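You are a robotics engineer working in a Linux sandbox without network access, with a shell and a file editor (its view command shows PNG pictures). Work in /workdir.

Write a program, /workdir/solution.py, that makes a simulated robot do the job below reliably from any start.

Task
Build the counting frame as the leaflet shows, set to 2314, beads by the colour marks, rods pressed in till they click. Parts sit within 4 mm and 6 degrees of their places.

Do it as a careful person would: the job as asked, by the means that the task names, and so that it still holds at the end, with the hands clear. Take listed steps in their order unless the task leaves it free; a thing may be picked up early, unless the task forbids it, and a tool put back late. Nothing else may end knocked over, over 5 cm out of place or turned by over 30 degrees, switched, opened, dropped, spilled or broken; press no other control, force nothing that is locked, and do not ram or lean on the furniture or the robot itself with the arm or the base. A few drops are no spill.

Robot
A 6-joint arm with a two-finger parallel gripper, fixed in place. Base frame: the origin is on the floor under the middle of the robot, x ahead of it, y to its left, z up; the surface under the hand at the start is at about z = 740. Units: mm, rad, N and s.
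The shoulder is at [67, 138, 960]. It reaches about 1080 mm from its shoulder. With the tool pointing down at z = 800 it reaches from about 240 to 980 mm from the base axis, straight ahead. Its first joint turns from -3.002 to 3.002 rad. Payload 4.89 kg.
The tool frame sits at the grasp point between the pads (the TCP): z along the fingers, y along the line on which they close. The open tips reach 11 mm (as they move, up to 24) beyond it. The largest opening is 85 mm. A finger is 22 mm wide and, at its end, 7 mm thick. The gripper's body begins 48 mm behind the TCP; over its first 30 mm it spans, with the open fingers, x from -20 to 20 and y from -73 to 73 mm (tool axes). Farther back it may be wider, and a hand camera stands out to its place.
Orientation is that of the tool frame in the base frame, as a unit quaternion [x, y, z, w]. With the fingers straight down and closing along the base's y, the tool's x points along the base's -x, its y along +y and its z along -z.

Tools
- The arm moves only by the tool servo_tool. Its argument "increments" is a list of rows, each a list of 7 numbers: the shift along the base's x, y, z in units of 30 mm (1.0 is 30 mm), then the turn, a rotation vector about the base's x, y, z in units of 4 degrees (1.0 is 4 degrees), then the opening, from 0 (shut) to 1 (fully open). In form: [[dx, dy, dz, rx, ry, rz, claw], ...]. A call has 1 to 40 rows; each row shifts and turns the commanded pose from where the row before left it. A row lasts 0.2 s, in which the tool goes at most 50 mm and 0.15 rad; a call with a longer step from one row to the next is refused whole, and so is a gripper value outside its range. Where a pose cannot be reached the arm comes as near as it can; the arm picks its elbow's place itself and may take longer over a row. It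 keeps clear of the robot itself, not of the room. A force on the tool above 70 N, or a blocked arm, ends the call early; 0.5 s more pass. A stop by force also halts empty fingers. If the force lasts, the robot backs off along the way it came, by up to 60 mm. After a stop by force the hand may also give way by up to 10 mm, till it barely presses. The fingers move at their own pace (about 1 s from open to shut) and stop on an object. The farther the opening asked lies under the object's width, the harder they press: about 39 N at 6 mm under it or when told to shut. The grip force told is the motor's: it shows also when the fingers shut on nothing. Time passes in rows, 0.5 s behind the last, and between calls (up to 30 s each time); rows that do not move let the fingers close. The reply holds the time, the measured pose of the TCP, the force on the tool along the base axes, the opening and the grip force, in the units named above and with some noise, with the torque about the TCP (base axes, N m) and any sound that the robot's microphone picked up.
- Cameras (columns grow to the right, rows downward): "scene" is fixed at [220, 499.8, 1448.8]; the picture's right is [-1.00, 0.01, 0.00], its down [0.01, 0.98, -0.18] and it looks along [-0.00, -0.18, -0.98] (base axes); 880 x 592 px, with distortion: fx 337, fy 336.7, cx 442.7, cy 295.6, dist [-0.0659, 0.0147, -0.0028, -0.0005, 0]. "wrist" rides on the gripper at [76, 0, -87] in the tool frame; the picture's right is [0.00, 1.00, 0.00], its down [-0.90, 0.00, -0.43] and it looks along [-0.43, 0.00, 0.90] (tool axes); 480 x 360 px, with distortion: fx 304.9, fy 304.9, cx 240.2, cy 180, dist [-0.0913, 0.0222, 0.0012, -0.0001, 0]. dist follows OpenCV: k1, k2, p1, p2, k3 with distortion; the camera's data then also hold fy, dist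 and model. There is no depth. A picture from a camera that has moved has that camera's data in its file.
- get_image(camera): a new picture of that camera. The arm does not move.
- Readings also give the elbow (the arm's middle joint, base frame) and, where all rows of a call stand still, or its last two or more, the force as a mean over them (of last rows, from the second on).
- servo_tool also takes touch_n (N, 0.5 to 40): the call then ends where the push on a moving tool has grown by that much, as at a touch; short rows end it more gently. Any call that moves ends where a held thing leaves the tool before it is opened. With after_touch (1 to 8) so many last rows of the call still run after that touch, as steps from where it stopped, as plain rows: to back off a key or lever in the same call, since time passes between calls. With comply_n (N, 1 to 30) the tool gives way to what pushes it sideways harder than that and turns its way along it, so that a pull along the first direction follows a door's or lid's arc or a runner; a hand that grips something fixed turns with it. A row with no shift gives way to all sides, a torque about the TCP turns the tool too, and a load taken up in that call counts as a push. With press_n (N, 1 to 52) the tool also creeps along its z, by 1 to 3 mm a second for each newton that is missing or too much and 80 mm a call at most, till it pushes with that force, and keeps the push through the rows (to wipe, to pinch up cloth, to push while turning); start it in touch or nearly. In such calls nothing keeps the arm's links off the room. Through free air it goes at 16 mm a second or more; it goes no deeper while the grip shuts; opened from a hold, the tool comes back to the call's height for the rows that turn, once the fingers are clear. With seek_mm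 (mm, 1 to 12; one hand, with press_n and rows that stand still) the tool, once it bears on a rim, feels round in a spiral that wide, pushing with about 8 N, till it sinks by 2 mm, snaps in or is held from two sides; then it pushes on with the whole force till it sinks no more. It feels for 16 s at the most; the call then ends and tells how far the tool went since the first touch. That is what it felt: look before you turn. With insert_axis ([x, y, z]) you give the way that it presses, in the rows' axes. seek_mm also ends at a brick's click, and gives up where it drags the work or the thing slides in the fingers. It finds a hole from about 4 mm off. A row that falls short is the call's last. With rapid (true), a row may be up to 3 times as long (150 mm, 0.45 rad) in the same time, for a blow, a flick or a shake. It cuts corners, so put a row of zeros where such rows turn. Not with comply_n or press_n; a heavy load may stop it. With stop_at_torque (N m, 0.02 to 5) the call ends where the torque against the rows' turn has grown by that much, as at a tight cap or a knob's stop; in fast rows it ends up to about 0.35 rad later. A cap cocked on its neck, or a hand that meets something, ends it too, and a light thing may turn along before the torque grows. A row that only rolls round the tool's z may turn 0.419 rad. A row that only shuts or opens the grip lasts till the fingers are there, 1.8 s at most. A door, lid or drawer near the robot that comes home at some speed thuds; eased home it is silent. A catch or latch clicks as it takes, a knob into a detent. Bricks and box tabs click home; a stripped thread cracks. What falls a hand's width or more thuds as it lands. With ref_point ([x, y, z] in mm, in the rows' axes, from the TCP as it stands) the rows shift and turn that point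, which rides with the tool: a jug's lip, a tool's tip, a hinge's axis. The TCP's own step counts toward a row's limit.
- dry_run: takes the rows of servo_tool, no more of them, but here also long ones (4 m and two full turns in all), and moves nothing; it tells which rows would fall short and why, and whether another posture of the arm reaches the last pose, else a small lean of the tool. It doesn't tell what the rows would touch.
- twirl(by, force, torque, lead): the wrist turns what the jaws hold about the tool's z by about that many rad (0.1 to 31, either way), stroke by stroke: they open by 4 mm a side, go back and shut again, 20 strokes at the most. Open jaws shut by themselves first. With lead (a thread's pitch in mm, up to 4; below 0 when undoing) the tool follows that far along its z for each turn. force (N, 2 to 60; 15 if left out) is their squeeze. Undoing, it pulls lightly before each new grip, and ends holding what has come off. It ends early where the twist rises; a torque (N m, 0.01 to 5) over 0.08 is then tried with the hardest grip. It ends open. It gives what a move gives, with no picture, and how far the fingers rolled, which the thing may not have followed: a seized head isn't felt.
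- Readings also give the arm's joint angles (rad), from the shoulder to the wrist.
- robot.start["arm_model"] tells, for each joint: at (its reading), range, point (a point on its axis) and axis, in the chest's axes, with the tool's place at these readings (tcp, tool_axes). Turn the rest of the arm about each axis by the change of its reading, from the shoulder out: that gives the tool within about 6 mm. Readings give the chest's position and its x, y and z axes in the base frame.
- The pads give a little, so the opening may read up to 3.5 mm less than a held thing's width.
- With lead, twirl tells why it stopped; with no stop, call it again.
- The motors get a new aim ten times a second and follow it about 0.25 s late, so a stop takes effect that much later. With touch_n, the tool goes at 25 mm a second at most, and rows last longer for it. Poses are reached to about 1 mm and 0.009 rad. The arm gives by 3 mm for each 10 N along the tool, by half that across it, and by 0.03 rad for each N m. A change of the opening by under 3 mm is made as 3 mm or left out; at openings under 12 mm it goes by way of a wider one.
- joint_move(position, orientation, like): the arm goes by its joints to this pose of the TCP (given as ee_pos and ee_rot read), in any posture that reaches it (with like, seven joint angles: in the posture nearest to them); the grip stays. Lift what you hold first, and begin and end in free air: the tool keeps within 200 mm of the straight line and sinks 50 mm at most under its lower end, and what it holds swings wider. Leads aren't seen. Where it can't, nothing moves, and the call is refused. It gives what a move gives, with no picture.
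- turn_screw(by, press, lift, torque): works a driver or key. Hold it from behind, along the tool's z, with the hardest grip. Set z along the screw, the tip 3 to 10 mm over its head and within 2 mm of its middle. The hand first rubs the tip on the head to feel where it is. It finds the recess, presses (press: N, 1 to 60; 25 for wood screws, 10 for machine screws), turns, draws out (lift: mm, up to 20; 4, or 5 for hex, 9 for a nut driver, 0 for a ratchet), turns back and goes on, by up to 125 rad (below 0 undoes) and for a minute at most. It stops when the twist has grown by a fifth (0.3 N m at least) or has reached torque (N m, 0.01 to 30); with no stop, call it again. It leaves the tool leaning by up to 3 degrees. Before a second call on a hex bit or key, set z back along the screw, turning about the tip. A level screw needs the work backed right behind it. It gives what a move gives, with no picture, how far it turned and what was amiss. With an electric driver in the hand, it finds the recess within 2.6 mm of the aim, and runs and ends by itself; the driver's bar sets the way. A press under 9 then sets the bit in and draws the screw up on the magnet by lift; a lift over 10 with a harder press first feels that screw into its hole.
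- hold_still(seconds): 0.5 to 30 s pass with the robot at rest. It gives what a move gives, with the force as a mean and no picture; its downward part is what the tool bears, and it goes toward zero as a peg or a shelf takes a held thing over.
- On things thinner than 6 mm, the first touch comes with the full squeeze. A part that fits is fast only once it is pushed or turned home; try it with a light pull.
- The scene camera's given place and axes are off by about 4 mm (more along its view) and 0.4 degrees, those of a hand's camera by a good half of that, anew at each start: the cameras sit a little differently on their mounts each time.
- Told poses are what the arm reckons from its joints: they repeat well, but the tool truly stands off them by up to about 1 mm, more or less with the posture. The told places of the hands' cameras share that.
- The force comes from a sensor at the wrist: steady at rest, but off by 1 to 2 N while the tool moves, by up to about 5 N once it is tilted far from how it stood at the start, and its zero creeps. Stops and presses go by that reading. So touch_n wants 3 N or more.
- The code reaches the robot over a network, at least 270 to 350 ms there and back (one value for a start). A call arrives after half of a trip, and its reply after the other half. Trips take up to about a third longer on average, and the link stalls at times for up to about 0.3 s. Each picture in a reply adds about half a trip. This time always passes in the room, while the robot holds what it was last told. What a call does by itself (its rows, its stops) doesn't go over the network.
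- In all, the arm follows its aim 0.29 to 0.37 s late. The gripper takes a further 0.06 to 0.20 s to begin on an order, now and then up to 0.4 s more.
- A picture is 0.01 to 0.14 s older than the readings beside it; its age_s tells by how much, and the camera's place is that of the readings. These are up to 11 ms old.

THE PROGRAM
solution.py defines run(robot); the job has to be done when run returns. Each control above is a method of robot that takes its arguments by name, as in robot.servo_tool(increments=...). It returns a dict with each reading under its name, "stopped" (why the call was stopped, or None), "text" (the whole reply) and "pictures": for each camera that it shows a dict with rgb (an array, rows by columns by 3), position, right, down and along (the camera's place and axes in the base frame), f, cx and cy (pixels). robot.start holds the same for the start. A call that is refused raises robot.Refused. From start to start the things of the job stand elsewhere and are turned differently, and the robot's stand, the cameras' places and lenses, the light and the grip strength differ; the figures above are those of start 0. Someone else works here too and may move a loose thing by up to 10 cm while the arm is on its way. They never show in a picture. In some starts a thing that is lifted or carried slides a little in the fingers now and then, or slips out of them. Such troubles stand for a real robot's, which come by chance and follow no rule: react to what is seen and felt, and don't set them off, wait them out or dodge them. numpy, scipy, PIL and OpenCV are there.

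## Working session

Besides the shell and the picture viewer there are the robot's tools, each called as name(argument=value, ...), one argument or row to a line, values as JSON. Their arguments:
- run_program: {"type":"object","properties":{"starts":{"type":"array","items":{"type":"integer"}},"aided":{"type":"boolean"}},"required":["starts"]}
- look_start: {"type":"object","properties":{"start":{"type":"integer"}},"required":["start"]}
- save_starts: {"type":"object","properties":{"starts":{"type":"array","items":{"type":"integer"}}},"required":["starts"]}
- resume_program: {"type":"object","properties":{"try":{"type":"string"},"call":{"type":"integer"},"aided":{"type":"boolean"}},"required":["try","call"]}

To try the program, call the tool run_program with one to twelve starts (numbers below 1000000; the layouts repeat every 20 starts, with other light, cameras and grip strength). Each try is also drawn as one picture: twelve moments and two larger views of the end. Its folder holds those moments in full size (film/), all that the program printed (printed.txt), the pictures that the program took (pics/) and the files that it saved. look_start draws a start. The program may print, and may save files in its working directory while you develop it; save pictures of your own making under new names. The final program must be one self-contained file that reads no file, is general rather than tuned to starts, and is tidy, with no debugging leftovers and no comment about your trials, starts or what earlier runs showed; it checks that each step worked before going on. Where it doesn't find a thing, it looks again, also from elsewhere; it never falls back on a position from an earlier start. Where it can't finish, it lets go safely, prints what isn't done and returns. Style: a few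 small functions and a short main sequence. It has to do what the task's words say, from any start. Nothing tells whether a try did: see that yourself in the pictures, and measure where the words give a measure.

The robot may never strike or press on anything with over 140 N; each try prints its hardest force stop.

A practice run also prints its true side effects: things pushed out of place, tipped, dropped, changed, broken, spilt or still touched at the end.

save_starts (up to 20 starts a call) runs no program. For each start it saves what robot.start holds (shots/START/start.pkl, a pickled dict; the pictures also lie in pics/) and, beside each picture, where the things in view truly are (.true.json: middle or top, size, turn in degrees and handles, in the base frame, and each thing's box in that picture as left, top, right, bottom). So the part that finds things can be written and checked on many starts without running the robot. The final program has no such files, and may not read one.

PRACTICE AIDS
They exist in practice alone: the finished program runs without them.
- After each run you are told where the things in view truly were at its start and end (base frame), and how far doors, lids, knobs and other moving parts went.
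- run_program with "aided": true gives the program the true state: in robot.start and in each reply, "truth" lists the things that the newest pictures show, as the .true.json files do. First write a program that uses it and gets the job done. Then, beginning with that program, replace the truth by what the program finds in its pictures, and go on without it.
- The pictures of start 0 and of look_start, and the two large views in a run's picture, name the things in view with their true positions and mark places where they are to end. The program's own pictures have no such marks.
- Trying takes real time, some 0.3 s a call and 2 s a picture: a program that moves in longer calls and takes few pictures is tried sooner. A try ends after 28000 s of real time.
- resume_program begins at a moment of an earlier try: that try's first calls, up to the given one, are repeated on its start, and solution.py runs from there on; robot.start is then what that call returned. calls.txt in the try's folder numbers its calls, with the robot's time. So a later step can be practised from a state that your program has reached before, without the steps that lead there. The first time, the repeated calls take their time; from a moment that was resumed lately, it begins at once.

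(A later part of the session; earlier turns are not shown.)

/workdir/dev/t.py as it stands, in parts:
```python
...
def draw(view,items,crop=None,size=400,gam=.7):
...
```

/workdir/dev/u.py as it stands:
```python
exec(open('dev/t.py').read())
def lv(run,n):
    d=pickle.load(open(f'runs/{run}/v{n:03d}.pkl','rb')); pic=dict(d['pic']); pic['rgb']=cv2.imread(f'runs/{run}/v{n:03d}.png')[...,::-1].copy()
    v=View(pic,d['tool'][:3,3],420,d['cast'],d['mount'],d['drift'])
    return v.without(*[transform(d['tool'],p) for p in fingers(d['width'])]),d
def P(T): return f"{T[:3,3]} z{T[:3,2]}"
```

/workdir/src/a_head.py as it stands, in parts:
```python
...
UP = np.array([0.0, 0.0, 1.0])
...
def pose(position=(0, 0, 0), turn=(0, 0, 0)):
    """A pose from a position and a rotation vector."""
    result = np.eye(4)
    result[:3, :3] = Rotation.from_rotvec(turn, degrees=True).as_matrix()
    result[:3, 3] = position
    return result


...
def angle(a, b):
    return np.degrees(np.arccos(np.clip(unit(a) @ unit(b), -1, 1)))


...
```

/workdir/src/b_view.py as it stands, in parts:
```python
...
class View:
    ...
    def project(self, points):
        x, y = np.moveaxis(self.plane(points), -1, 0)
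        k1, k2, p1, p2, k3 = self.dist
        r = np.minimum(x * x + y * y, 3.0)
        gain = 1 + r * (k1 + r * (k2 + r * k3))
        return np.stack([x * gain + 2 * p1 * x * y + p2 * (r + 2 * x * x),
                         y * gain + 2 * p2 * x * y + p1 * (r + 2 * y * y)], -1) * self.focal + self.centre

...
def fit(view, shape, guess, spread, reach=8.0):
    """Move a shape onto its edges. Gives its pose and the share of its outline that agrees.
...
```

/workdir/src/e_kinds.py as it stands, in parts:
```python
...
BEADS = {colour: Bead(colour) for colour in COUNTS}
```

```bash
cd /workdir; f(){ awk -v a=$2 -v b=$3 '{n=substr($1,2)+0; if(n>=a&&n<=b)print}' runs/014_start$1/log.txt | grep -v "servo {'touch_n\|best_fit\|track_frame\|settle" | cut -c1-175; }; echo S19; f 19 312 351; echo S3; f 3 199 208;  f 3 225 240; f 3 290 312; echo S3bar; f 3 445 465; echo S15; f 15 58 95; echo S20; f 20 112 138
```

```text
S19
[312 627] measure [-85] held [ 1.31  0.2  13.74] [-0.21  1.44 -0.01] frame [589.94 380.32 781.18] [ -0.    0.  -44.9]
[313 630]    servo {} [556.4 389.4 930.5] F [-0.1, -0.7, -0.2] w 50.5  ['heard: thud']
[313 630] DROP bead
[317 637] count_stack ['yellow'] 1
[317 637] add_bead ['yellow', 2] RAISED Retry('the bead is not on its rod')
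[321 642] choose_grasp [] part (-61, -101, -22) tilt 89 yaw -48 held [ 0.  0. 15.] [ -0.   -88.58   0.  ] crowd 13.5
[324 646]    fit refit share 0.73 moved [ 8.32 -1.98  1.29] [  3.77 -12.09   0.  ]
[325 650] feel [5, 5] left 6.8 err [0.97 1.18 6.58]
[326 651] fetch ['yellow'] RAISED Retry("something is in the fingers' way")
[326 651] add_bead ['yellow', 2] RAISED Retry("something is in the fingers' way")
[329 655] choose_grasp [] part (-61, -101, -22) tilt 89 yaw -48 held [ 0.  0. 15.] [ -0.   -89.34   0.  ] crowd 13.8
[332 660]    fit refit share 0.81 moved [ 8.41 -2.41  1.44] [  3.5 -11.9  -0. ]
[333 664] feel [5, 5] left 6.4 err [1.74 0.11 6.16]
[336 668]    servo {} [472.1 349.8 825.4] F [0.0, 0.1, -1.1] w 0.0 stopped ['stopped in row 3: the held thing left the tool; the commanded pose is now the measured one']
[336 668] fetch ['yellow'] RAISED Lost('the part slipped out of the fingers')
[339 673] count_stack ['yellow'] 1
[339 673] add_bead ['yellow', 2] RAISED Retry('the bead is not on its rod')
[341 675] choose_grasp [] part (-60, -102, -14) tilt 98 yaw -47 held [ 0.  0. 15.] [ -0.   -97.75  -0.  ] crowd 12.3
[344 680]    fit refit share 0.74 moved [ 1.05 -0.64  1.24] [ 0.14 -2.52 -0.  ]
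[345 684] feel [5, 5] left 4.7 err [ 1.15 -0.01  4.57]
[348 688]    servo {} [474.7 349.1 824.6] F [0.4, 0.1, -0.2] w 0.0 stopped ['stopped in row 3: the held thing left the tool; the commanded pose is now the measured one']
[348 688] fetch ['yellow'] RAISED Lost('the part slipped out of the fingers')
[351 692] count_stack ['yellow'] 1
[351 692] add_bead ['yellow', 2] RAISED Retry('the bead is not on its rod')
S3
[201 397] count_stack ['red'] 2
[201 397] add_bead ['red', 2] 
[203 400] choose_grasp [] part (190, -136, -31) tilt 0 yaw 0 held [ 0.   0.  15.5] [0. 0. 0.] crowd -0.0
[206 405]    fit refit share 0.59 moved [ 1.76 -0.33 -0.96] [-4.86 -2.89 -0.  ]
[207 408] feel [5, 5] left 4.3 err [-0.21  0.03  4.3 ]
[208 410] fetch ['yellow'] RAISED Retry("something is in the fingers' way")
[208 410] add_bead ['yellow', 1] RAISED Retry("something is in the fingers' way")
[225 441] count_stack ['yellow'] 0
[225 441] add_bead ['yellow', 1] RAISED Retry('the bead is not on its rod')
[229 445] choose_grasp [] part (-30, -89, -31) tilt 0 yaw 0 held [ 0.   0.  15.5] [0. 0. 0.] crowd -0.0
[232 449]    fit refit share 0.57 moved [1.16 0.34 0.7 ] [-0.59 -4.69  0.  ]
[233 453] feel [5, 5] left 4.4 err [-0.05 -1.21  4.2 ]
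[234 454] fetch ['yellow'] RAISED Retry("something is in the fingers' way")
[234 454] add_bead ['yellow', 1] RAISED Retry("something is in the fingers' way")
[237 457] choose_grasp [] part (-29, -89, -31) tilt 0 yaw 45 held [ 0.38  0.   16.4 ] [0. 5. 0.] crowd 9.0
[240 462]    fit refit share 0.79 moved [2.02 2.53 5.22] [-1.93 17.07 -0.  ]
[294 561] choose_grasp [] part (344, -98, -31) tilt 0 yaw 0 held [ 0.  -0.  15.5] [0. 0. 0.] crowd -0.0
[297 565]    fit refit share 0.83 moved [ 0.15  0.56 -0.82] [-0.2   0.01 -0.  ]
[298 569] feel [5, 5] left 4.1 err [-0.43 -0.46  4.1 ]
[299 570] fetch ['yellow'] RAISED Retry("something is in the fingers' way")
[299 570] add_bead ['yellow', 3] RAISED Retry("something is in the fingers' way")
[302 574] choose_grasp [] part (344, -99, -29) tilt 7 yaw 10 held [ 0.   0.  15.5] [-0. -0. -0.] crowd -0.0
[305 578]    fit refit share 0.96 moved [-0.59  0.2  -1.41] [ 0.59  7.5  -0.  ]
[306 582] feel [5, 5] left 4.2 err [-0.36 -0.33  4.2 ]
[309 587] fetch ['yellow'] 36.5
[310 588]    servo {} [727.6 240.7 942.5] F [0.4, -1.3, 0.0] w 0.0 stopped ['stopped in row 4: the held thing left the tool; the commanded pose is now the measured one']
[310 588] measure [-85] RAISED Lost('the part slipped out of the fingers')
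[312 592] count_stack ['yellow'] 2
[312 592] add_bead ['yellow', 3] RAISED Retry('the bead is not on its rod')
S3bar
[449 872] feel [2] left 0.5 err [ 0.3  -0.02 -0.44]
[450 874] tap [78, 6] None
[452 878] sticks ['Bar'] [((-48, -141, -12), 93)]
[454 883] sticks ['Bar'] [((-7, -138, -12), 93)]
[456 885] sticks ['Bar'] [((-3, -138, -12), 93)]
[456 885] choose_grasp [38] part (-3, -138, -27) tilt 0 yaw -87 held [-0.   0.  20.6] [ 0. -0.  0.] crowd -0.0
[459 899] feel [] left 8.3 err [0.25 0.29 8.3 ]
[462 904] take_stick ['Bar'] 24.1
[463 906]    servo {} [455.9 459.3 950.1] F [0.6, -1.2, 0.6] w 0.0 stopped ['heard: thud', 'stopped in row 5: the held thing left the tool; the commanded pose is now the measu
[463 906] put_down [] RAISED Lost('the part slipped out of the fingers')
[463 906] rescue ['Bar'] RAISED Lost('the part slipped out of the fingers')
[465 910] sticks ['Bar'] [((-49, -145, -12), 96)]
S15
[58 109] tap [20] None
[60 113] sticks ['LyingRod'] []
[62 117] sticks ['LyingRod'] []
[64 121] sticks ['LyingRod'] []
[66 124] sticks ['LyingRod'] [((411, 176, -12), 84)]
[68 129] sticks ['LyingRod'] [((403, 165, -12), 84)]
[70 131] sticks ['LyingRod'] [((404, 166, -12), 84)]
[70 131] choose_grasp [24] part (404, 166, -27) tilt 0 yaw 84 held [25.  0. 21.] [-0.  0.  0.] crowd 45.8
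[72 140] feel [] left 82.8 err [-0.27 -0.23 82.8 ]
[76 146] take_stick ['LyingRod'] RAISED Retry('the fingers missed the part')
[76 146] rescue ['LyingRod'] RAISED Retry('the fingers missed the part')
[79 153] sticks ['LyingRod'] []
[81 157] sticks ['LyingRod'] []
[83 162] sticks ['LyingRod'] []
[85 165] sticks ['LyingRod'] [((411, 177, -12), 84)]
[87 170] sticks ['LyingRod'] [((404, 167, -12), 84)]
[89 172] sticks ['LyingRod'] [((404, 167, -12), 84)]
[89 172] choose_grasp [24] part (404, 167, -27) tilt 0 yaw 84 held [25. -0. 21.] [-0.  0.  0.] crowd 47.5
[91 180] feel [] left 82.4 err [ 0.43 -0.23 82.4 ]
[95 187] take_stick ['LyingRod'] RAISED Retry('the fingers missed the part')
[95 187] rescue ['LyingRod'] RAISED Retry('the fingers missed the part')
S20
[112 205] feel [2] left 0.9 err [0.85 0.05 0.27]
[113 206] tap [20] None
[115 210] sticks ['LyingRod'] [((11, -116, -11), 96)]
[117 215] sticks ['LyingRod'] [((52, -111, -11), 96)]
[119 217] sticks ['LyingRod'] [((56, -111, -11), 96)]
[119 217] choose_grasp [24] part (56, -111, -26) tilt 0 yaw -84 held [ 0.  0. 21.] [0. 0. 0.] crowd 13.3
[121 229] feel [] left 26.3 err [ 0.11  0.05 26.3 ]
[125 235] take_stick ['LyingRod'] RAISED Retry('the fingers missed the part')
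[125 235] rescue ['LyingRod'] RAISED Retry('the fingers missed the part')
[128 241] sticks ['LyingRod'] [((12, -116, -11), 96)]
[130 247] sticks ['LyingRod'] [((52, -111, -11), 96)]
[132 249] sticks ['LyingRod'] [((53, -111, -11), 96)]
[132 249] choose_grasp [24] part (53, -111, -26) tilt 0 yaw -84 held [-25.  -0.  21.] [0. 0. 0.] crowd 14.1
[134 260] feel [] left 26.3 err [ 0.23 -0.23 26.3 ]
[138 266] take_stick ['LyingRod'] RAISED Retry('the fingers missed the part')
[138 266] rescue ['LyingRod'] RAISED Retry('the fingers missed the part')
```

```bash
cd /workdir; cat > dev/show.py <<'E'
import sys,cv2,numpy as np,glob
ims=[]
for a in sys.argv[2:]:
    s,n=a.split(':'); ns=sorted(int(f[-7:-4]) for f in glob.glob(f'runs/{sys.argv[1]}_start{s}/v*.png'))
    n=max(k for k in ns if k<=int(n)); im=cv2.imread(f'runs/{sys.argv[1]}_start{s}/v{n:03d}.png')
    im=(255*(im/255/max(np.percentile(im,99)/255,.3)).clip(0,1)**.8).astype(np.uint8)
    cv2.putText(im,f'{s}:{n}',(5,20),0,.6,(0,0,255),2); ims.append(im)
while len(ims)%3 and len(ims)>3: ims.append(ims[0]*0)
cv2.imwrite('dev/a.png',np.vstack([np.hstack(ims[i:i+3]) for i in range(0,len(ims),3)]))
E
python3 dev/show.py 014 1:129 19:333 19:345 15:70 20:119 10:150
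```

```text
(no output)
```

View /workdir/dev/a.png

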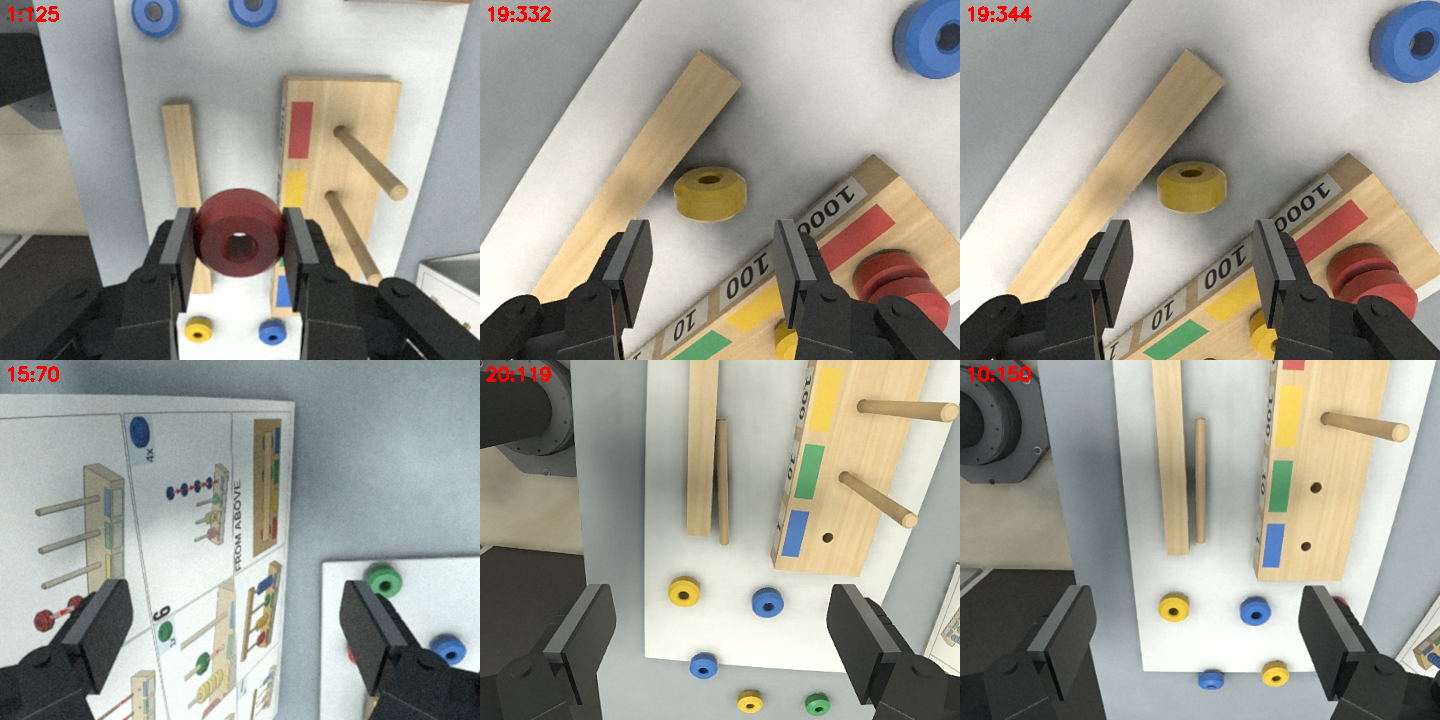

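```bash
cd /workdir; for f in runs/0{07,08,09,10,13,14}*/log.txt; do grep -B3 "left the tool" $f | grep "left the tool\|fetch \[\|take_stick" | sed "s|^|${f:5:11} |" | sed 's/F \[.*w / /; s/the held thing left.*//' | cut -c1-130; done; echo; f(){ awk -v a=$2 -v b=$3 '{n=substr($1,2)+0; if(n>=a&&n<=b)print}' runs/014_start$1/log.txt | grep -v "servo {'touch_n\|best_fit\|track_frame\|settle" | cut -c1-175; }; f 19 45 91; sed -n 52,58p runs/014_start19/calls.txt;  sed -n 306,311p runs/014_start3/calls.txt
```

```text
009_start10 [355 650] fetch ['bar'] 24.1
009_start10 [356 652]    servo {} [464.7 521.1 944.9]  the measured one']
009_start2/ [192 360] fetch ['yellow'] 37.7
009_start2/ [194 364]    servo {} [701.5 397.5 945.1]  the measured one']
009_start2/ [227 425] fetch ['green'] 36.0
009_start2/ [229 429]    servo {} [744.  427.2 944.8]  the measured one']
009_start3/ [192 366] fetch ['yellow'] 37.7
009_start3/ [193 368]    servo {} [762.5 203.2 944.6]  the measured one']
009_start7/ [148 256] fetch ['red'] 38.1
009_start7/ [151 263]    servo {} [464.7 455.8 942.9]  the measured one']
009_start9/ [133 237] fetch ['red'] 38.1
009_start9/ [134 239]    servo {} [806.6 389.9 944.7]  the measured one']
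010_start7/ [129 224] fetch ['bar'] 24.0
010_start7/ [130 225]    servo {} [461.7 383.8 944.9]  the measured one']
014_start19 [54 98] fetch ['StandingRod'] 9.5
014_start19 [56 102]    servo {} [ 521.   395.  1026.1]  the measured one']
014_start19 [222 457] fetch ['red'] 38.0
014_start19 [224 461]    servo {} [319.6 444.4 945. ]  the measured one']
014_start19 [336 668]    servo {} [472.1 349.8 825.4]  the measured one']
014_start19 [348 688]    servo {} [474.7 349.1 824.6]  the measured one']
014_start19 [360 708]    servo {} [473.6 352.5 826.1]  the measured one']
014_start19 [372 728]    servo {} [477.7 351.3 825.6]  the measured one']
014_start19 [384 749]    servo {} [476.9 347.7 825.1]  the measured one']
014_start3/ [309 587] fetch ['yellow'] 36.5
014_start3/ [310 588]    servo {} [727.6 240.7 942.5]  the measured one']
014_start3/ [462 904] take_stick ['Bar'] 24.1
014_start3/ [463 906]    servo {} [455.9 459.3 950.1]  the measured one']

[45 84] set_rod ['red'] 
[48 88] choose_grasp [] part (-266, 19, 41) tilt 0 yaw 0 held [ 0. -0. 41.] [-0.  0. -0.] crowd -0.0
[51 91]    fit refit share 0.82 moved [ 0.17 -0.14  0.04] [0.06 0.   0.  ]
[52 95] feel [5, 5] left 0.4 err [ 0.19 -0.3  -0.11]
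[54 98] fetch ['StandingRod'] 9.5
[56 102]    servo {} [ 521.   395.  1026.1] F [0.1, 0.1, -0.8] w 0.0 stopped ['heard: thud', 'stopped in row 7: the held thing left the tool; the commanded pose is now the mea
[56 102] measure [] RAISED Lost('the part slipped out of the fingers')
[56 102] measure_rod [] RAISED Lost('the part slipped out of the fingers')
[60 113] feel [2] left 0.2 err [ 0.16 -0.09  0.17]
[61 115] tap [20] None
[63 118] sticks ['LyingRod'] [((-168, -64, -13), 69)]
[65 123] sticks ['LyingRod'] [((-162, -62, -13), 69)]
[67 125] sticks ['LyingRod'] [((-162, -62, -13), 69)]
[67 125] choose_grasp [24] part (-162, -62, -28) tilt 0 yaw 69 held [ 0.  0. 21.] [-0.  0.  0.] crowd 15.4
[69 137] feel [] left 27.8 err [-0.1  0.3 27.8]
[73 144] take_stick ['LyingRod'] RAISED Retry('the fingers missed the part')
[73 144] rescue ['LyingRod'] RAISED Retry('the fingers missed the part')
[76 149] sticks ['LyingRod'] [((-168, -65, -13), 69)]
[78 154] sticks ['LyingRod'] [((-162, -62, -13), 69)]
[80 156] sticks ['LyingRod'] [((-162, -61, -13), 69)]
[80 156] choose_grasp [24] part (-162, -61, -28) tilt 0 yaw 69 held [-45.   0.  21.] [-0.  0.  0.] crowd 12.8
[83 170] feel [] left 9.7 err [0.38 0.   9.7 ]
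[86 175] take_stick ['LyingRod'] 9.9
[91 186]    servo {} [562.3 287.5 834.9] F [0.0, 0.0, -0.1] w 23.6  ['heard: thud']
[91 186] DROP rod
52 94.9 s servo_tool
53 96.7 s servo_tool
54 98.4 s servo_tool
55 100.2 s servo_tool
56 102.5 s servo_tool
57 106.3 s servo_tool
58 107.5 s servo_tool
306 581.8 s servo_tool
307 583.0 s servo_tool
308 585.0 s servo_tool
309 586.6 s servo_tool
310 588.3 s servo_tool
311 591.6 s servo_toolgrep: runs/007*/log.txt: No such file or directory
```

```bash
cd /workdir; cat > dev/t17.py <<'E'
exec(open('dev/u.py').read())
ims=[];ims2=[]
for s,n in ((3,206),(3,232),(3,240),(3,297)):
    v,d=lv(f'014_start{s}',n); k=BEADS['yellow']
    t=min((t for t in d['truth'] if t['name']=='counting bead'),key=lambda t:np.linalg.norm(np.array(t['centre'])-d['tool'][:3,3]))
    g=pose(np.array(t['centre'])-d['drift']); b,sh=fit(v,k.shape,g,k.spread); print(t['centre'],t['tilt'],(b-g)[:3,3],angle(b[:3,2],UP),sh)
    c=v.project(b[:3,3][None])[0]
    ims.append(draw(v,[(k.shape,b)],(c[0],c[1],65),360))
    v2=copy.copy(v); v2.rgb=np.dstack([v.like['yellow'],v.like['wood'],v.like['grey']]); ims2.append(draw(v2,[],(c[0],c[1],65),360))
cv2.imwrite('dev/a.png',np.vstack([np.hstack(ims),np.hstack(ims2)]))
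E
python3 dev/t17.py
```

```text
[590.0, 322.0, 757.0] 0 [ 4.74  0.8  -4.28] 3.679673194843914 0.589041095890411
[469.0, 511.0, 757.0] 0 [ 2.66  0.33 -1.55] 0.7257135234746965 0.7482993197278912
[469.0, 511.0, 757.0] 0 [ 1.79  3.03 -1.97] 17.599705018938316 0.8014705882352942
[728.0, 242.0, 749.0] 0 [ 2.28 -0.35 -0.25] 0.2625606807485741 0.8111888111888111
```

View /workdir/dev/a.png

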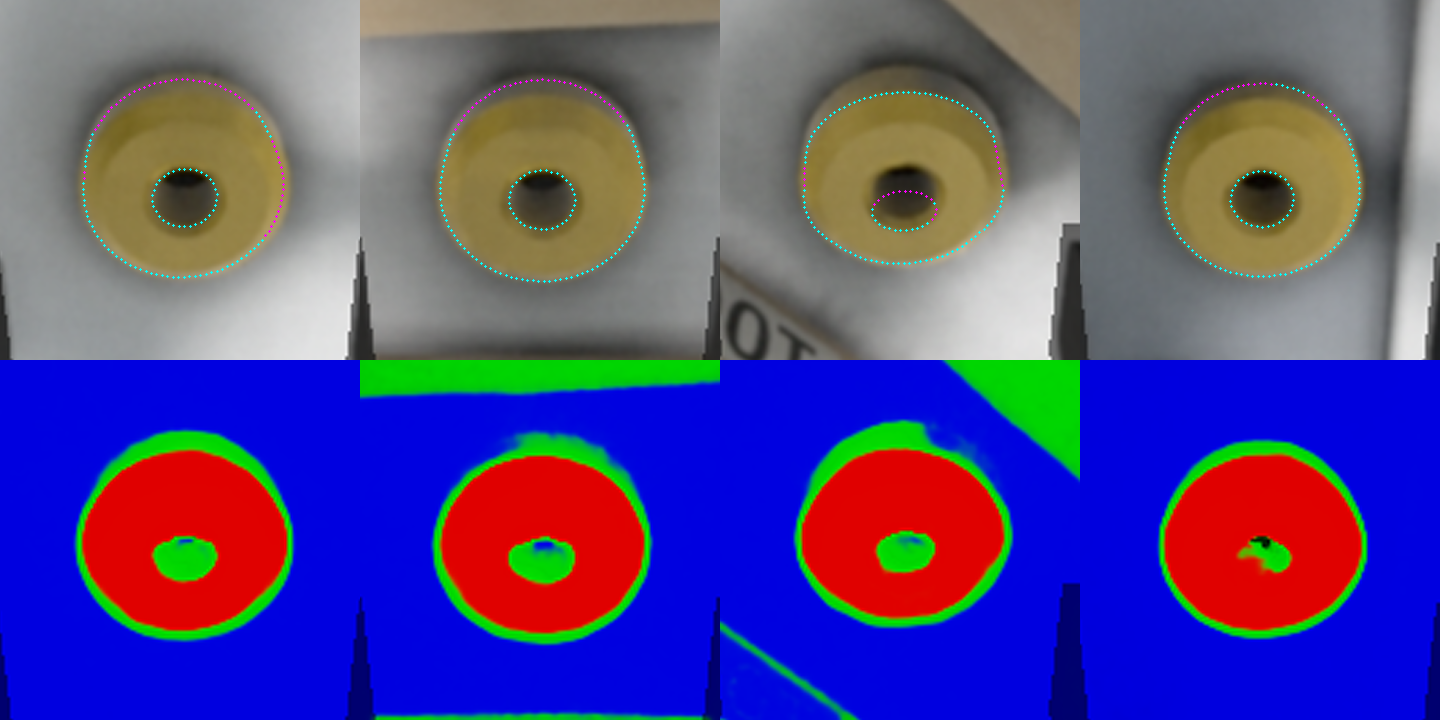

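```bash
cd /workdir; wc -l src/*; cat src/a_head.py src/b_view.py src/c_hand.py
```

```text
  142 src/a_head.py
  189 src/b_view.py
  147 src/c_hand.py
   89 src/d_find.py
  137 src/e_kinds.py
  273 src/f_work.py
  127 src/g_job.py
 1104 total
"""Build the counting frame: four rods, the beads for 2314, then the top bar.

Every part is measured by fitting its outline to the wrist camera's picture: where it lies, and
again in the fingers before it is fitted. Poses are 4 x 4 matrices; units are mm, degrees and N.
The frame's axes start in the middle of the base's top: x along the holes, y away from the marks.
"""
import copy
import itertools
import re
from collections import defaultdict
from contextlib import suppress

import cv2
import numpy as np
from scipy.spatial.transform import Rotation

COUNTS = {"red": 2, "yellow": 3, "green": 1, "blue": 4}     # thousands, hundreds, tens, ones
HOLES = {"red": -93.0, "yellow": -31.0, "green": 31.0, "blue": 93.0}
MARK_Y = -34.0
ROD_LENGTH, BEAD_HEIGHT, BAR_HEIGHT = 130.0, 18.0, 18.0
BOARD_HEIGHT, BASE_HEIGHT, HOLDER_HEIGHT = 8.0, 32.0, 30.0
HOLE_DEPTH, SLOT_DEPTH, BAR_HOLE_DEPTH = 20.0, 22.0, 11.0   # in the base, the holder and the bar
ROD_TOP = ROD_LENGTH - HOLE_DEPTH
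BAR_TOP = ROD_TOP - BAR_HOLE_DEPTH + BAR_HEIGHT
TABLE_Z = 740.0
BOARD_Z = TABLE_Z + BOARD_HEIGHT
BASE_Z = BOARD_Z + BASE_HEIGHT

SHOULDER_AXIS, CAMERA_IN_TOOL = (60.0, 0.0, 960.0), (75.7, 0.0, -86.7)
FULL_OPENING = 85.0
APPROACH = 50.0                 # the last, straight stretch of the way to a part
MOST_SKEW = 15                  # of a bead in the fingers that are to thread it
ATTEMPTS = 8
PLAN_STEP = 2.0                 # the grid of a picture that is laid flat
UP = np.array([0.0, 0.0, 1.0])

# Places around the frame from which parts are looked for: first the near ones, then all over.
SURVEYS = (((-250, -110), (0, -110), (250, -110)),
           ((360, -30), (130, 0), (-130, 0), (-360, -60), (-250, -260), (0, -260), (250, -260)))

# Shades of each material as log(red / green), log(green / blue) under white light.
SHADES = {
    "grey": [(0.0, 0.0)],
    "wood": [(0.16, 0.29), (0.19, 0.36), (0.21, 0.46)],
    "brown": [(0.27, 0.26), (0.33, 0.35)],
    "red": [(0.92, 0.05), (0.45, 0.02)],
    "yellow": [(0.20, 1.10), (0.17, 0.74)],
    "green": [(-0.65, 0.17), (-0.33, 0.08)],
    "blue": [(-0.38, -0.62), (-0.20, -0.33)],
}


class Retry(Exception):
    """An attempt failed, and another may succeed."""


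class Lost(Retry):
    """A part has left the fingers, or is not to be found."""


class GiveUp(Exception):
    """A step could not be done."""


def persevere(step, *arguments):
    for _ in range(ATTEMPTS):
        try:
            return step(*arguments)
        except Retry as trouble:
            reason = trouble
    raise GiveUp(reason)


# ---------------------------------------------------------------- poses and shapes

def unit(vector):
    return vector / np.maximum(np.linalg.norm(vector, axis=-1, keepdims=True), 1e-9)


def pose(position=(0, 0, 0), turn=(0, 0, 0)):
    """A pose from a position and a rotation vector."""
    result = np.eye(4)
    result[:3, :3] = Rotation.from_rotvec(turn, degrees=True).as_matrix()
    result[:3, 3] = position
    return result


def placed(at, position):
    """The same orientation at another position."""
    result = at.copy()
    result[:3, 3] = position
    return result


def inverse(at):
    return np.linalg.inv(at)


def distance(a, b):
    return np.linalg.norm(a[:3, 3] - b[:3, 3])


def raised(at, height):
    return pose(UP * height) @ at


def transform(at, points):
    return np.asarray(points, float) @ at[:3, :3].T + at[:3, 3]


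def heading(vector):
    return np.degrees(np.arctan2(vector[1], vector[0]))


def angle(a, b):
    return np.degrees(np.arccos(np.clip(unit(a) @ unit(b), -1, 1)))


def wrapped(degrees):
    return (degrees + 180) % 360 - 180


def box(x, y, z):
    return np.array(list(itertools.product(x, y, z)), float)


def compass(count):
    turns = np.linspace(0, 2 * np.pi, count, endpoint=False)
    return np.stack([np.cos(turns), np.sin(turns), np.zeros(count)], 1)


def rings(*radius_and_height):
    return np.vstack([compass(48) * radius + UP * z for radius, z in radius_and_height])


# A shape is a list of convex point sets, each with the name of what shows inside its outline.
MARKS = [(box((x - 25, x + 25), (MARK_Y - 9, MARK_Y + 9), (0,)), c) for c, x in HOLES.items()]
BASE = MARKS + [(rings((5.3, 0)) + (x, 0, 0), "hole") for x in HOLES.values()]
BASE_BLOCK = box((-137, 137), (-49, 49), (-BASE_HEIGHT, 0))
HOLDER = [(box((-45, 45), (-45, 45), (-HOLDER_HEIGHT, 0)), "brown")]
HOLDER_TOP = [(box((-45, 45), (-45, 45), (0,)), "brown")]
ROD = [(rings((3.8, -65), (5, -63.8), (5, 63.8), (3.8, 65)), "wood")]


# ---------------------------------------------------------------- pictures

def white_of(rgb):
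    """The colour of the brightest nearly neutral things in a picture."""
    pixels = cv2.blur(rgb, (5, 5)).reshape(-1, 3)[::7] + 1.0
    neutral = pixels[(pixels.max(1) < 1.35 * pixels.min(1)) & (pixels.max(1) < 250)]
    pixels = neutral if len(neutral) > 100 else pixels
    return np.median(pixels[pixels.sum(1) >= np.percentile(pixels.sum(1), 75)], axis=0)


def sample(image, pixels):
    flat = np.clip(pixels, -9, 9999).astype(np.float32).reshape(pixels.shape[0], -1, 2)
    values = cv2.remap(image, flat, None, cv2.INTER_LINEAR, borderMode=cv2.BORDER_CONSTANT)
    return values.reshape(pixels.shape[:-1] + image.shape[2:])


class View:
    """A picture, its camera, and how much each pixel looks like each material.

    The table is searched within extent of middle. cast is the camera's tint; mount and drift
    correct its told pose."""

    def __init__(self, picture, middle, extent, cast=None, mount=np.eye(4), drift=0.0):
        axes = np.array([picture["right"], picture["down"], picture["along"]]).T
        self.middle, self.extent, self.grids = middle, extent, {}
        self.told = pose(picture["position"] - drift, Rotation.from_matrix(axes).as_rotvec(degrees=True))
        self.camera = self.told @ mount
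        self.focal = np.array([picture["f"], picture.get("fy", picture["f"])])
        self.centre = np.array([picture["cx"], picture["cy"]])
        self.dist = np.array(picture.get("dist", np.zeros(5)), float)
        white = white_of(picture["rgb"])
        self.cast = white / white[1] if cast is None else cast
        rgb = (picture["rgb"] / (self.cast * white[1])).astype(np.float32)
        self.rgb = cv2.GaussianBlur(rgb, (0, 0), 0.7)
        log = np.log(cv2.GaussianBlur(rgb, (0, 0), 1.0) + 0.015)
        a, b = log[..., 0] - log[..., 1], log[..., 1] - log[..., 2]
        far = {name: np.min([np.hypot(a - p, b - q) for p, q in shades], axis=0)
               for name, shades in SHADES.items()}
        weight = {name: np.exp(-d / 0.04) for name, d in far.items()}
        total = sum(weight.values()) + 1e-30
        self.like = {name: w / total for name, w in weight.items()}
        self.like["thing"] = np.clip(1 - 2 * self.like["grey"], 0, 1)
        self.like["hole"] = -1.5 * log.mean(2)
        self.like["bore"] = -1.2 * np.log(np.ptp(self.rgb, axis=2) + 0.03)
        self.clear = np.zeros(a.shape, np.float32)
        self.clear[3:-3, 3:-3] = 1

    def plane(self, points):
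        local = (points - self.camera[:3, 3]) @ self.camera[:3, :3]
        return np.clip(local[..., :2] / np.maximum(local[..., 2:], 1.0), -3, 3)

    def project(self, points):
        x, y = np.moveaxis(self.plane(points), -1, 0)
        k1, k2, p1, p2, k3 = self.dist
        r = np.minimum(x * x + y * y, 3.0)
        gain = 1 + r * (k1 + r * (k2 + r * k3))
        return np.stack([x * gain + 2 * p1 * x * y + p2 * (r + 2 * x * x),
                         y * gain + 2 * p2 * x * y + p1 * (r + 2 * y * y)], -1) * self.focal + self.centre

    def without(self, *solids):
        """The same view, less what these convex point sets cover."""
        other = copy.copy(self)
        other.clear = self.clear.copy()
        for points in solids:
            cv2.fillConvexPoly(other.clear, cv2.convexHull(self.project(points).astype(np.int32)), 0)
        return other

    def shows(self, name, points):
        """How much the picture looks like a material at those of these points that are in sight."""
        pixels = self.project(points)
        clear = sample(self.clear, pixels)
        return (sample(self.like[name], pixels) * clear).sum() / max(clear.sum(), 0.5)

    def plan(self, name, z):
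        """Where a material shows, laid flat at height z: a grid of points and a mask on it."""
        if z not in self.grids:
            ticks = np.arange(-self.extent, self.extent, PLAN_STEP)
            x, y = np.meshgrid(ticks + self.middle[0], ticks + self.middle[1])
            points = np.stack([x, y, np.full_like(x, z)], -1)
            self.grids[z] = points, self.project(points)
        points, pixels = self.grids[z]
        return points, (sample(self.like[name] * self.clear, pixels) > 0.5).astype(np.uint8)

    def edges(self, name, pixels, normals, reach):
        """Along each normal: how far out the material ends, and whether such an edge shows."""
        steps = np.arange(-reach - 2.5, reach + 2.6, 0.5)
        line = pixels[:, None] + steps[:, None] * normals[:, None]
        side = normals[:, None, ::-1] * (1, -1)
        rgb, like = (sum(sample(image, line + s * side) for s in (-1, 0, 1)) / 3
                     for image in (self.rgb, self.like[name]))
        change = rgb[:, 2:] - rgb[:, :-2]
        slope = np.linalg.norm(change - 0.6 * change.mean(2, keepdims=True), axis=2)
        drop = np.clip(like[:, :-10] - like[:, 10:], 0, 1)
        score = slope[:, 4:-4] * drop * np.exp(-0.5 * (steps[5:-5] / reach) ** 2)
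        rows, best = np.arange(len(pixels)), score.argmax(1)
        window = best[:, None] + 4 + np.arange(-3, 4)
        peak = slope[rows[:, None], window]
        peak = np.maximum(peak - 0.6 * peak.max(1, keepdims=True), 0) + 1e-9
        offset = (steps[1:-1][window] * peak).sum(1) / peak.sum(1)
        return offset, drop[rows, best] > 0.3


def match(view, shape, at, reach):
    """Pair points of a shape's outline with edges in the picture.

    Gives the points (shape's axes), the edges' pixels, their normals, and which were found."""
    parts = []
    for points, name in shape:
        world = transform(at, points)
        ring = cv2.convexHull(view.plane(world).astype(np.float32), returnPoints=False).ravel()
        ring = np.append(ring, ring[0])
        run = np.append(0, np.cumsum(np.linalg.norm(np.diff(view.plane(world[ring]), axis=0), axis=1)))
        marks = np.linspace(0, run[-1], int(np.clip(run[-1] * view.focal[0] / 2, 16, 400)), endpoint=False)
        own, ahead = (np.stack([np.interp(marks + d, run, c) for c in points[ring].T], 1)
                      for d in (run[-1] * 1e-3, run[-1] * 1.1e-3))
        pixels = view.project(transform(at, own))
        normals = unit(view.project(transform(at, ahead)) - pixels)[:, ::-1] * (1, -1)
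        offset, found = view.edges(name, pixels, normals, reach)
        seen = sample(view.clear, pixels) > 0.9
        parts.append([p[seen] for p in (own, pixels + offset[:, None] * normals, normals, found)])
    return [np.concatenate(p) for p in zip(*parts)]


def misses(view, at, points, pixels, normals):
    return ((view.project(transform(at, points)) - pixels) * normals).sum(1)


def solve(residuals, start, spread, scale):
    """Robust least squares, with each unknown expected within its spread of zero."""
    x, prior = np.array(start, float), 1 / np.square(np.maximum(spread, 1e-4))
    for _ in range(4):
        r = residuals(x)
        slopes = np.array([(residuals(x + 1e-3 * e) - r) / 1e-3 for e in np.eye(len(x))])
        weighted = slopes / (1 + (r / scale) ** 2) ** 2
        x -= np.linalg.solve(weighted @ slopes.T + np.diag(prior), weighted @ r + prior * x)
    return x


def fit(view, shape, guess, spread, reach=8.0):
    """Move a shape onto its edges. Gives its pose and the share of its outline that agrees.

    spread: how far it may lie from the guess, along and about the guess's own axes."""
    x = np.zeros(6)
    for r in (reach, reach, max(reach / 2, 3), 3, 2, 2):
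        *pairs, found = match(view, shape, guess @ pose(x[:3], x[3:]), r)
        if found.sum() < 10:
            return guess, 0.0
        pairs = [p[found] for p in pairs]
        x = solve(lambda d: misses(view, guess @ pose(d[:3], d[3:]), *pairs), x, spread, r * 0.7)
    at = guess @ pose(x[:3], x[3:])
    return at, (np.abs(misses(view, at, *pairs)) < 1.2).sum() / len(found)


def best_fit(view, shape, guesses, spread, enough, reach=8.0):
    """Try guesses until one fits well enough; gives the best pose and its share."""
    best = None, -1.0
    for guess in guesses:
        at, share = fit(view, shape, guess, spread, reach)
        if share > best[1] + 0.04:
            best = at, share
        if best[1] > enough:
            break
    return best


def fit_mount(views, frame):
    """Find how the wrist camera truly sits, and where the base is, from views of the base."""
    matches = []
    for view in views:
        at, share = fit(view, BASE, frame, (5, 5, 5, 1, 1, 1), 10)
        *pairs, found = match(view, BASE, at, 2)
        if share > 0.5:
            matches.append((view, [p[found] for p in pairs]))
    if len(matches) < 3:
        raise Retry("the base shows in too few views")

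    def residuals(x):
        for view, _ in matches:
            view.camera = view.told @ pose(x[:3], x[3:6])
        return np.concatenate([misses(v, frame @ pose(x[6:9], x[9:]), *pairs) for v, pairs in matches])

    x = np.zeros(12)
    for scale in (20, 5, 2):
        x = solve(residuals, x, (0.5, 0.5, 0.5, 0.1, 0.1, 0.1, 20, 20, 20, 0, 0, 5), scale)
    if np.median(np.abs(residuals(x))) > 0.45:
        raise Retry("the views of the base disagree")
    return pose(x[:3], x[3:6]), frame @ pose(x[6:9], x[9:])


# ---------------------------------------------------------------- the arm

def hand(point=(0, 0, 0), yaw=0.0, pitch=0.0):
    """The tool at a point, fingers down, facing yaw, with its tip leaning that way by pitch."""
    return pose(point, UP * yaw) @ pose(turn=(0, 180 - pitch, 0))


def yaw_of(tool):
    return heading(tool[:3, 1]) - 90


def backed(at, length):
    return at @ pose((0, 0, -length))


def tip_depth(opening):
    """How far the fingertips reach beyond the TCP."""
    return np.interp(opening, (10, 24, 37, 50, 60, 85), (24.5, 24.1, 23, 21.1, 19, 11))


def fingers(opening):
    """The pads and their links as convex point sets in the tool's axes."""
    half, tip = opening / 2, tip_depth(opening)
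    pad = np.vstack([box((-11.5, 11.5), (half, half + 8), (tip + 0.5,)),
                     box((-11.5, 11.5), (half, half + 16), (tip - 38,))])
    link = np.vstack([box((-9, 9), (half, half + 20), (tip - 36,)), box((-17, 17), (13, 70), (-60,))])
    return [part * (1, side, 1) for part in (pad, link) for side in (-1, 1)]


def reachable(at):
    """Whether upper arm and forearm reach this pose of the tool with some bend left."""
    wrist = backed(at, 242)[:3, 3] - SHOULDER_AXIS
    out = np.sqrt(max(wrist[:2] @ wrist[:2] - 134 ** 2, 1))
    bearing = np.arctan2(wrist[1], wrist[0]) - np.arctan2(134, out)
    lean = np.arctan2(at[:2, 2] @ (np.cos(bearing), np.sin(bearing)), -at[2, 2])
    return np.hypot(out - 100 * np.cos(lean), wrist[2] - 100 * np.sin(lean)) < 800


def within_reach(at):
    """The same place, with the tool leaning outward as far as the arm needs."""
    side = unit(np.cross(at[:3, 3], UP))
    leaning = (placed(pose(turn=side * lean) @ at, at[:3, 3]) for lean in range(0, 46, 2))
    return next(filter(reachable, leaning), at)


def rows_between(start, goal, step):
    """Increments along a straight line, turning by way of the middle of the wrist's range."""
    neutral = Rotation.from_matrix(hand(yaw=heading(goal[:3, 3]))[:3, :3])
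    a, b = ((Rotation.from_matrix(at[:3, :3]) * neutral.inv()).as_rotvec() for at in (start, goal))
    count = int(max(distance(start, goal) / step, np.linalg.norm(b - a) / 0.12)) + 1
    turns = Rotation.from_rotvec(np.linspace(a, b, count + 1))
    shifts = np.tile((goal - start)[:3, 3] / count, (count, 1))
    return np.hstack([shifts / 30, (turns[1:] * turns[:-1].inv()).as_rotvec(degrees=True) / 4])


class Arm:
    """The arm with its gripper and wrist camera."""

    def __init__(self, robot):
        self.robot, self.opening, self.clicked = robot, FULL_OPENING, False
        self.kind, self.held = None, None       # the held part, and its pose in the tool's axes
        self.cast, self.mount, self.drift = None, np.eye(4), np.zeros(3)
        self.note(robot.start)

    @property
    def load(self):
        """The fingertips and the held part, as points in the tool's axes."""
        tips = box((-11, 11), (0,), (tip_depth(self.width),))
        return tips if self.held is None else np.vstack([tips, transform(self.held, self.kind.hull)])

    def note(self, reply):
        turn = Rotation.from_quat(reply["ee_rot"]).as_rotvec(degrees=True)
        self.tool, self.width = pose(reply["ee_pos"], turn), reply["width"]
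        self.clicked |= bool(re.search("heard.*(snap|click)", reply["text"]))

    def send(self, rows, **options):
        """Run rows; tells whether they were stopped."""
        increments = [[*map(float, row), self.opening / FULL_OPENING] for row in rows]
        reply = self.robot.servo_tool(increments=increments, **options)
        self.note(reply)
        if self.held is not None and (self.width < 4 or "left the tool" in reply["text"]):
            self.held = None
            raise Lost("the part slipped out of the fingers")
        return bool(reply["stopped"])

    def follow(self, goal, step, **options):
        rows = rows_between(self.tool, goal, step)
        return any(self.send(rows[first:first + 40], **options) for first in range(0, len(rows), 40))

    def move(self, goal, step=35.0):
        if self.follow(goal, step):
            raise Retry("the hand was stopped on its way")

    def feel(self, goal, step=4.0, force=4.0):
        """Go slowly until something is touched; gives the length of the way that is left."""
        self.follow(goal, step, touch_n=force)
        return distance(self.tool, goal)

    def settle(self, goal):
        """Come down to a pose in short moves, each correcting what the last one left."""
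        for height in (8, 4, 2, 0):
            self.move(raised(goal, height), 20)
            errors = transform(self.tool, self.load) - transform(goal, self.load)
            if height < 8 and np.linalg.norm(errors[:, :2], axis=1).max() < 0.5:
                break

    def travel(self, goal):
        """Go up, over the rods, and down."""
        hang = max(at[2, 3] - transform(at, self.load)[:, 2].min() for at in (self.tool, goal))
        height = BASE_Z + ROD_TOP + 30 + hang
        for at in (self.tool, goal):
            if at[2, 3] < height - 3:
                self.move(within_reach(raised(at, height - at[2, 3])))
        self.move(within_reach(goal))

    def press(self, force):
        self.send(np.zeros((6, 6)), press_n=force, insert_axis=[0, 0, -1])

    def grip(self, opening):
        self.held, self.opening = None, opening
        self.send(np.zeros((2, 6)))

    def take(self, kind, held):
        """Shut the fingers on a part and lift it."""
        self.grip(0)
        if not 0.4 * kind.width < self.width < kind.width + 4:
            self.release(kind)
            raise Retry("the fingers missed the part")
        self.kind, self.held = kind, held
        self.move(within_reach(raised(self.tool, 35)), 15)

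    def release(self, kind):
        self.grip(kind.opening)
        self.move(backed(self.tool, APPROACH))

    def look(self, extent=420):
        picture = self.robot.get_image(camera="wrist")["pictures"]["wrist"]
        view = View(picture, self.tool[:3, 3], extent, self.cast, self.mount, self.drift)
        return view.without(*(transform(self.tool, part) for part in fingers(self.width)))

    def look_from(self, at, extent=420):
        if self.held is None:
            self.opening = FULL_OPENING
        self.travel(at)
        return self.look(extent)
```

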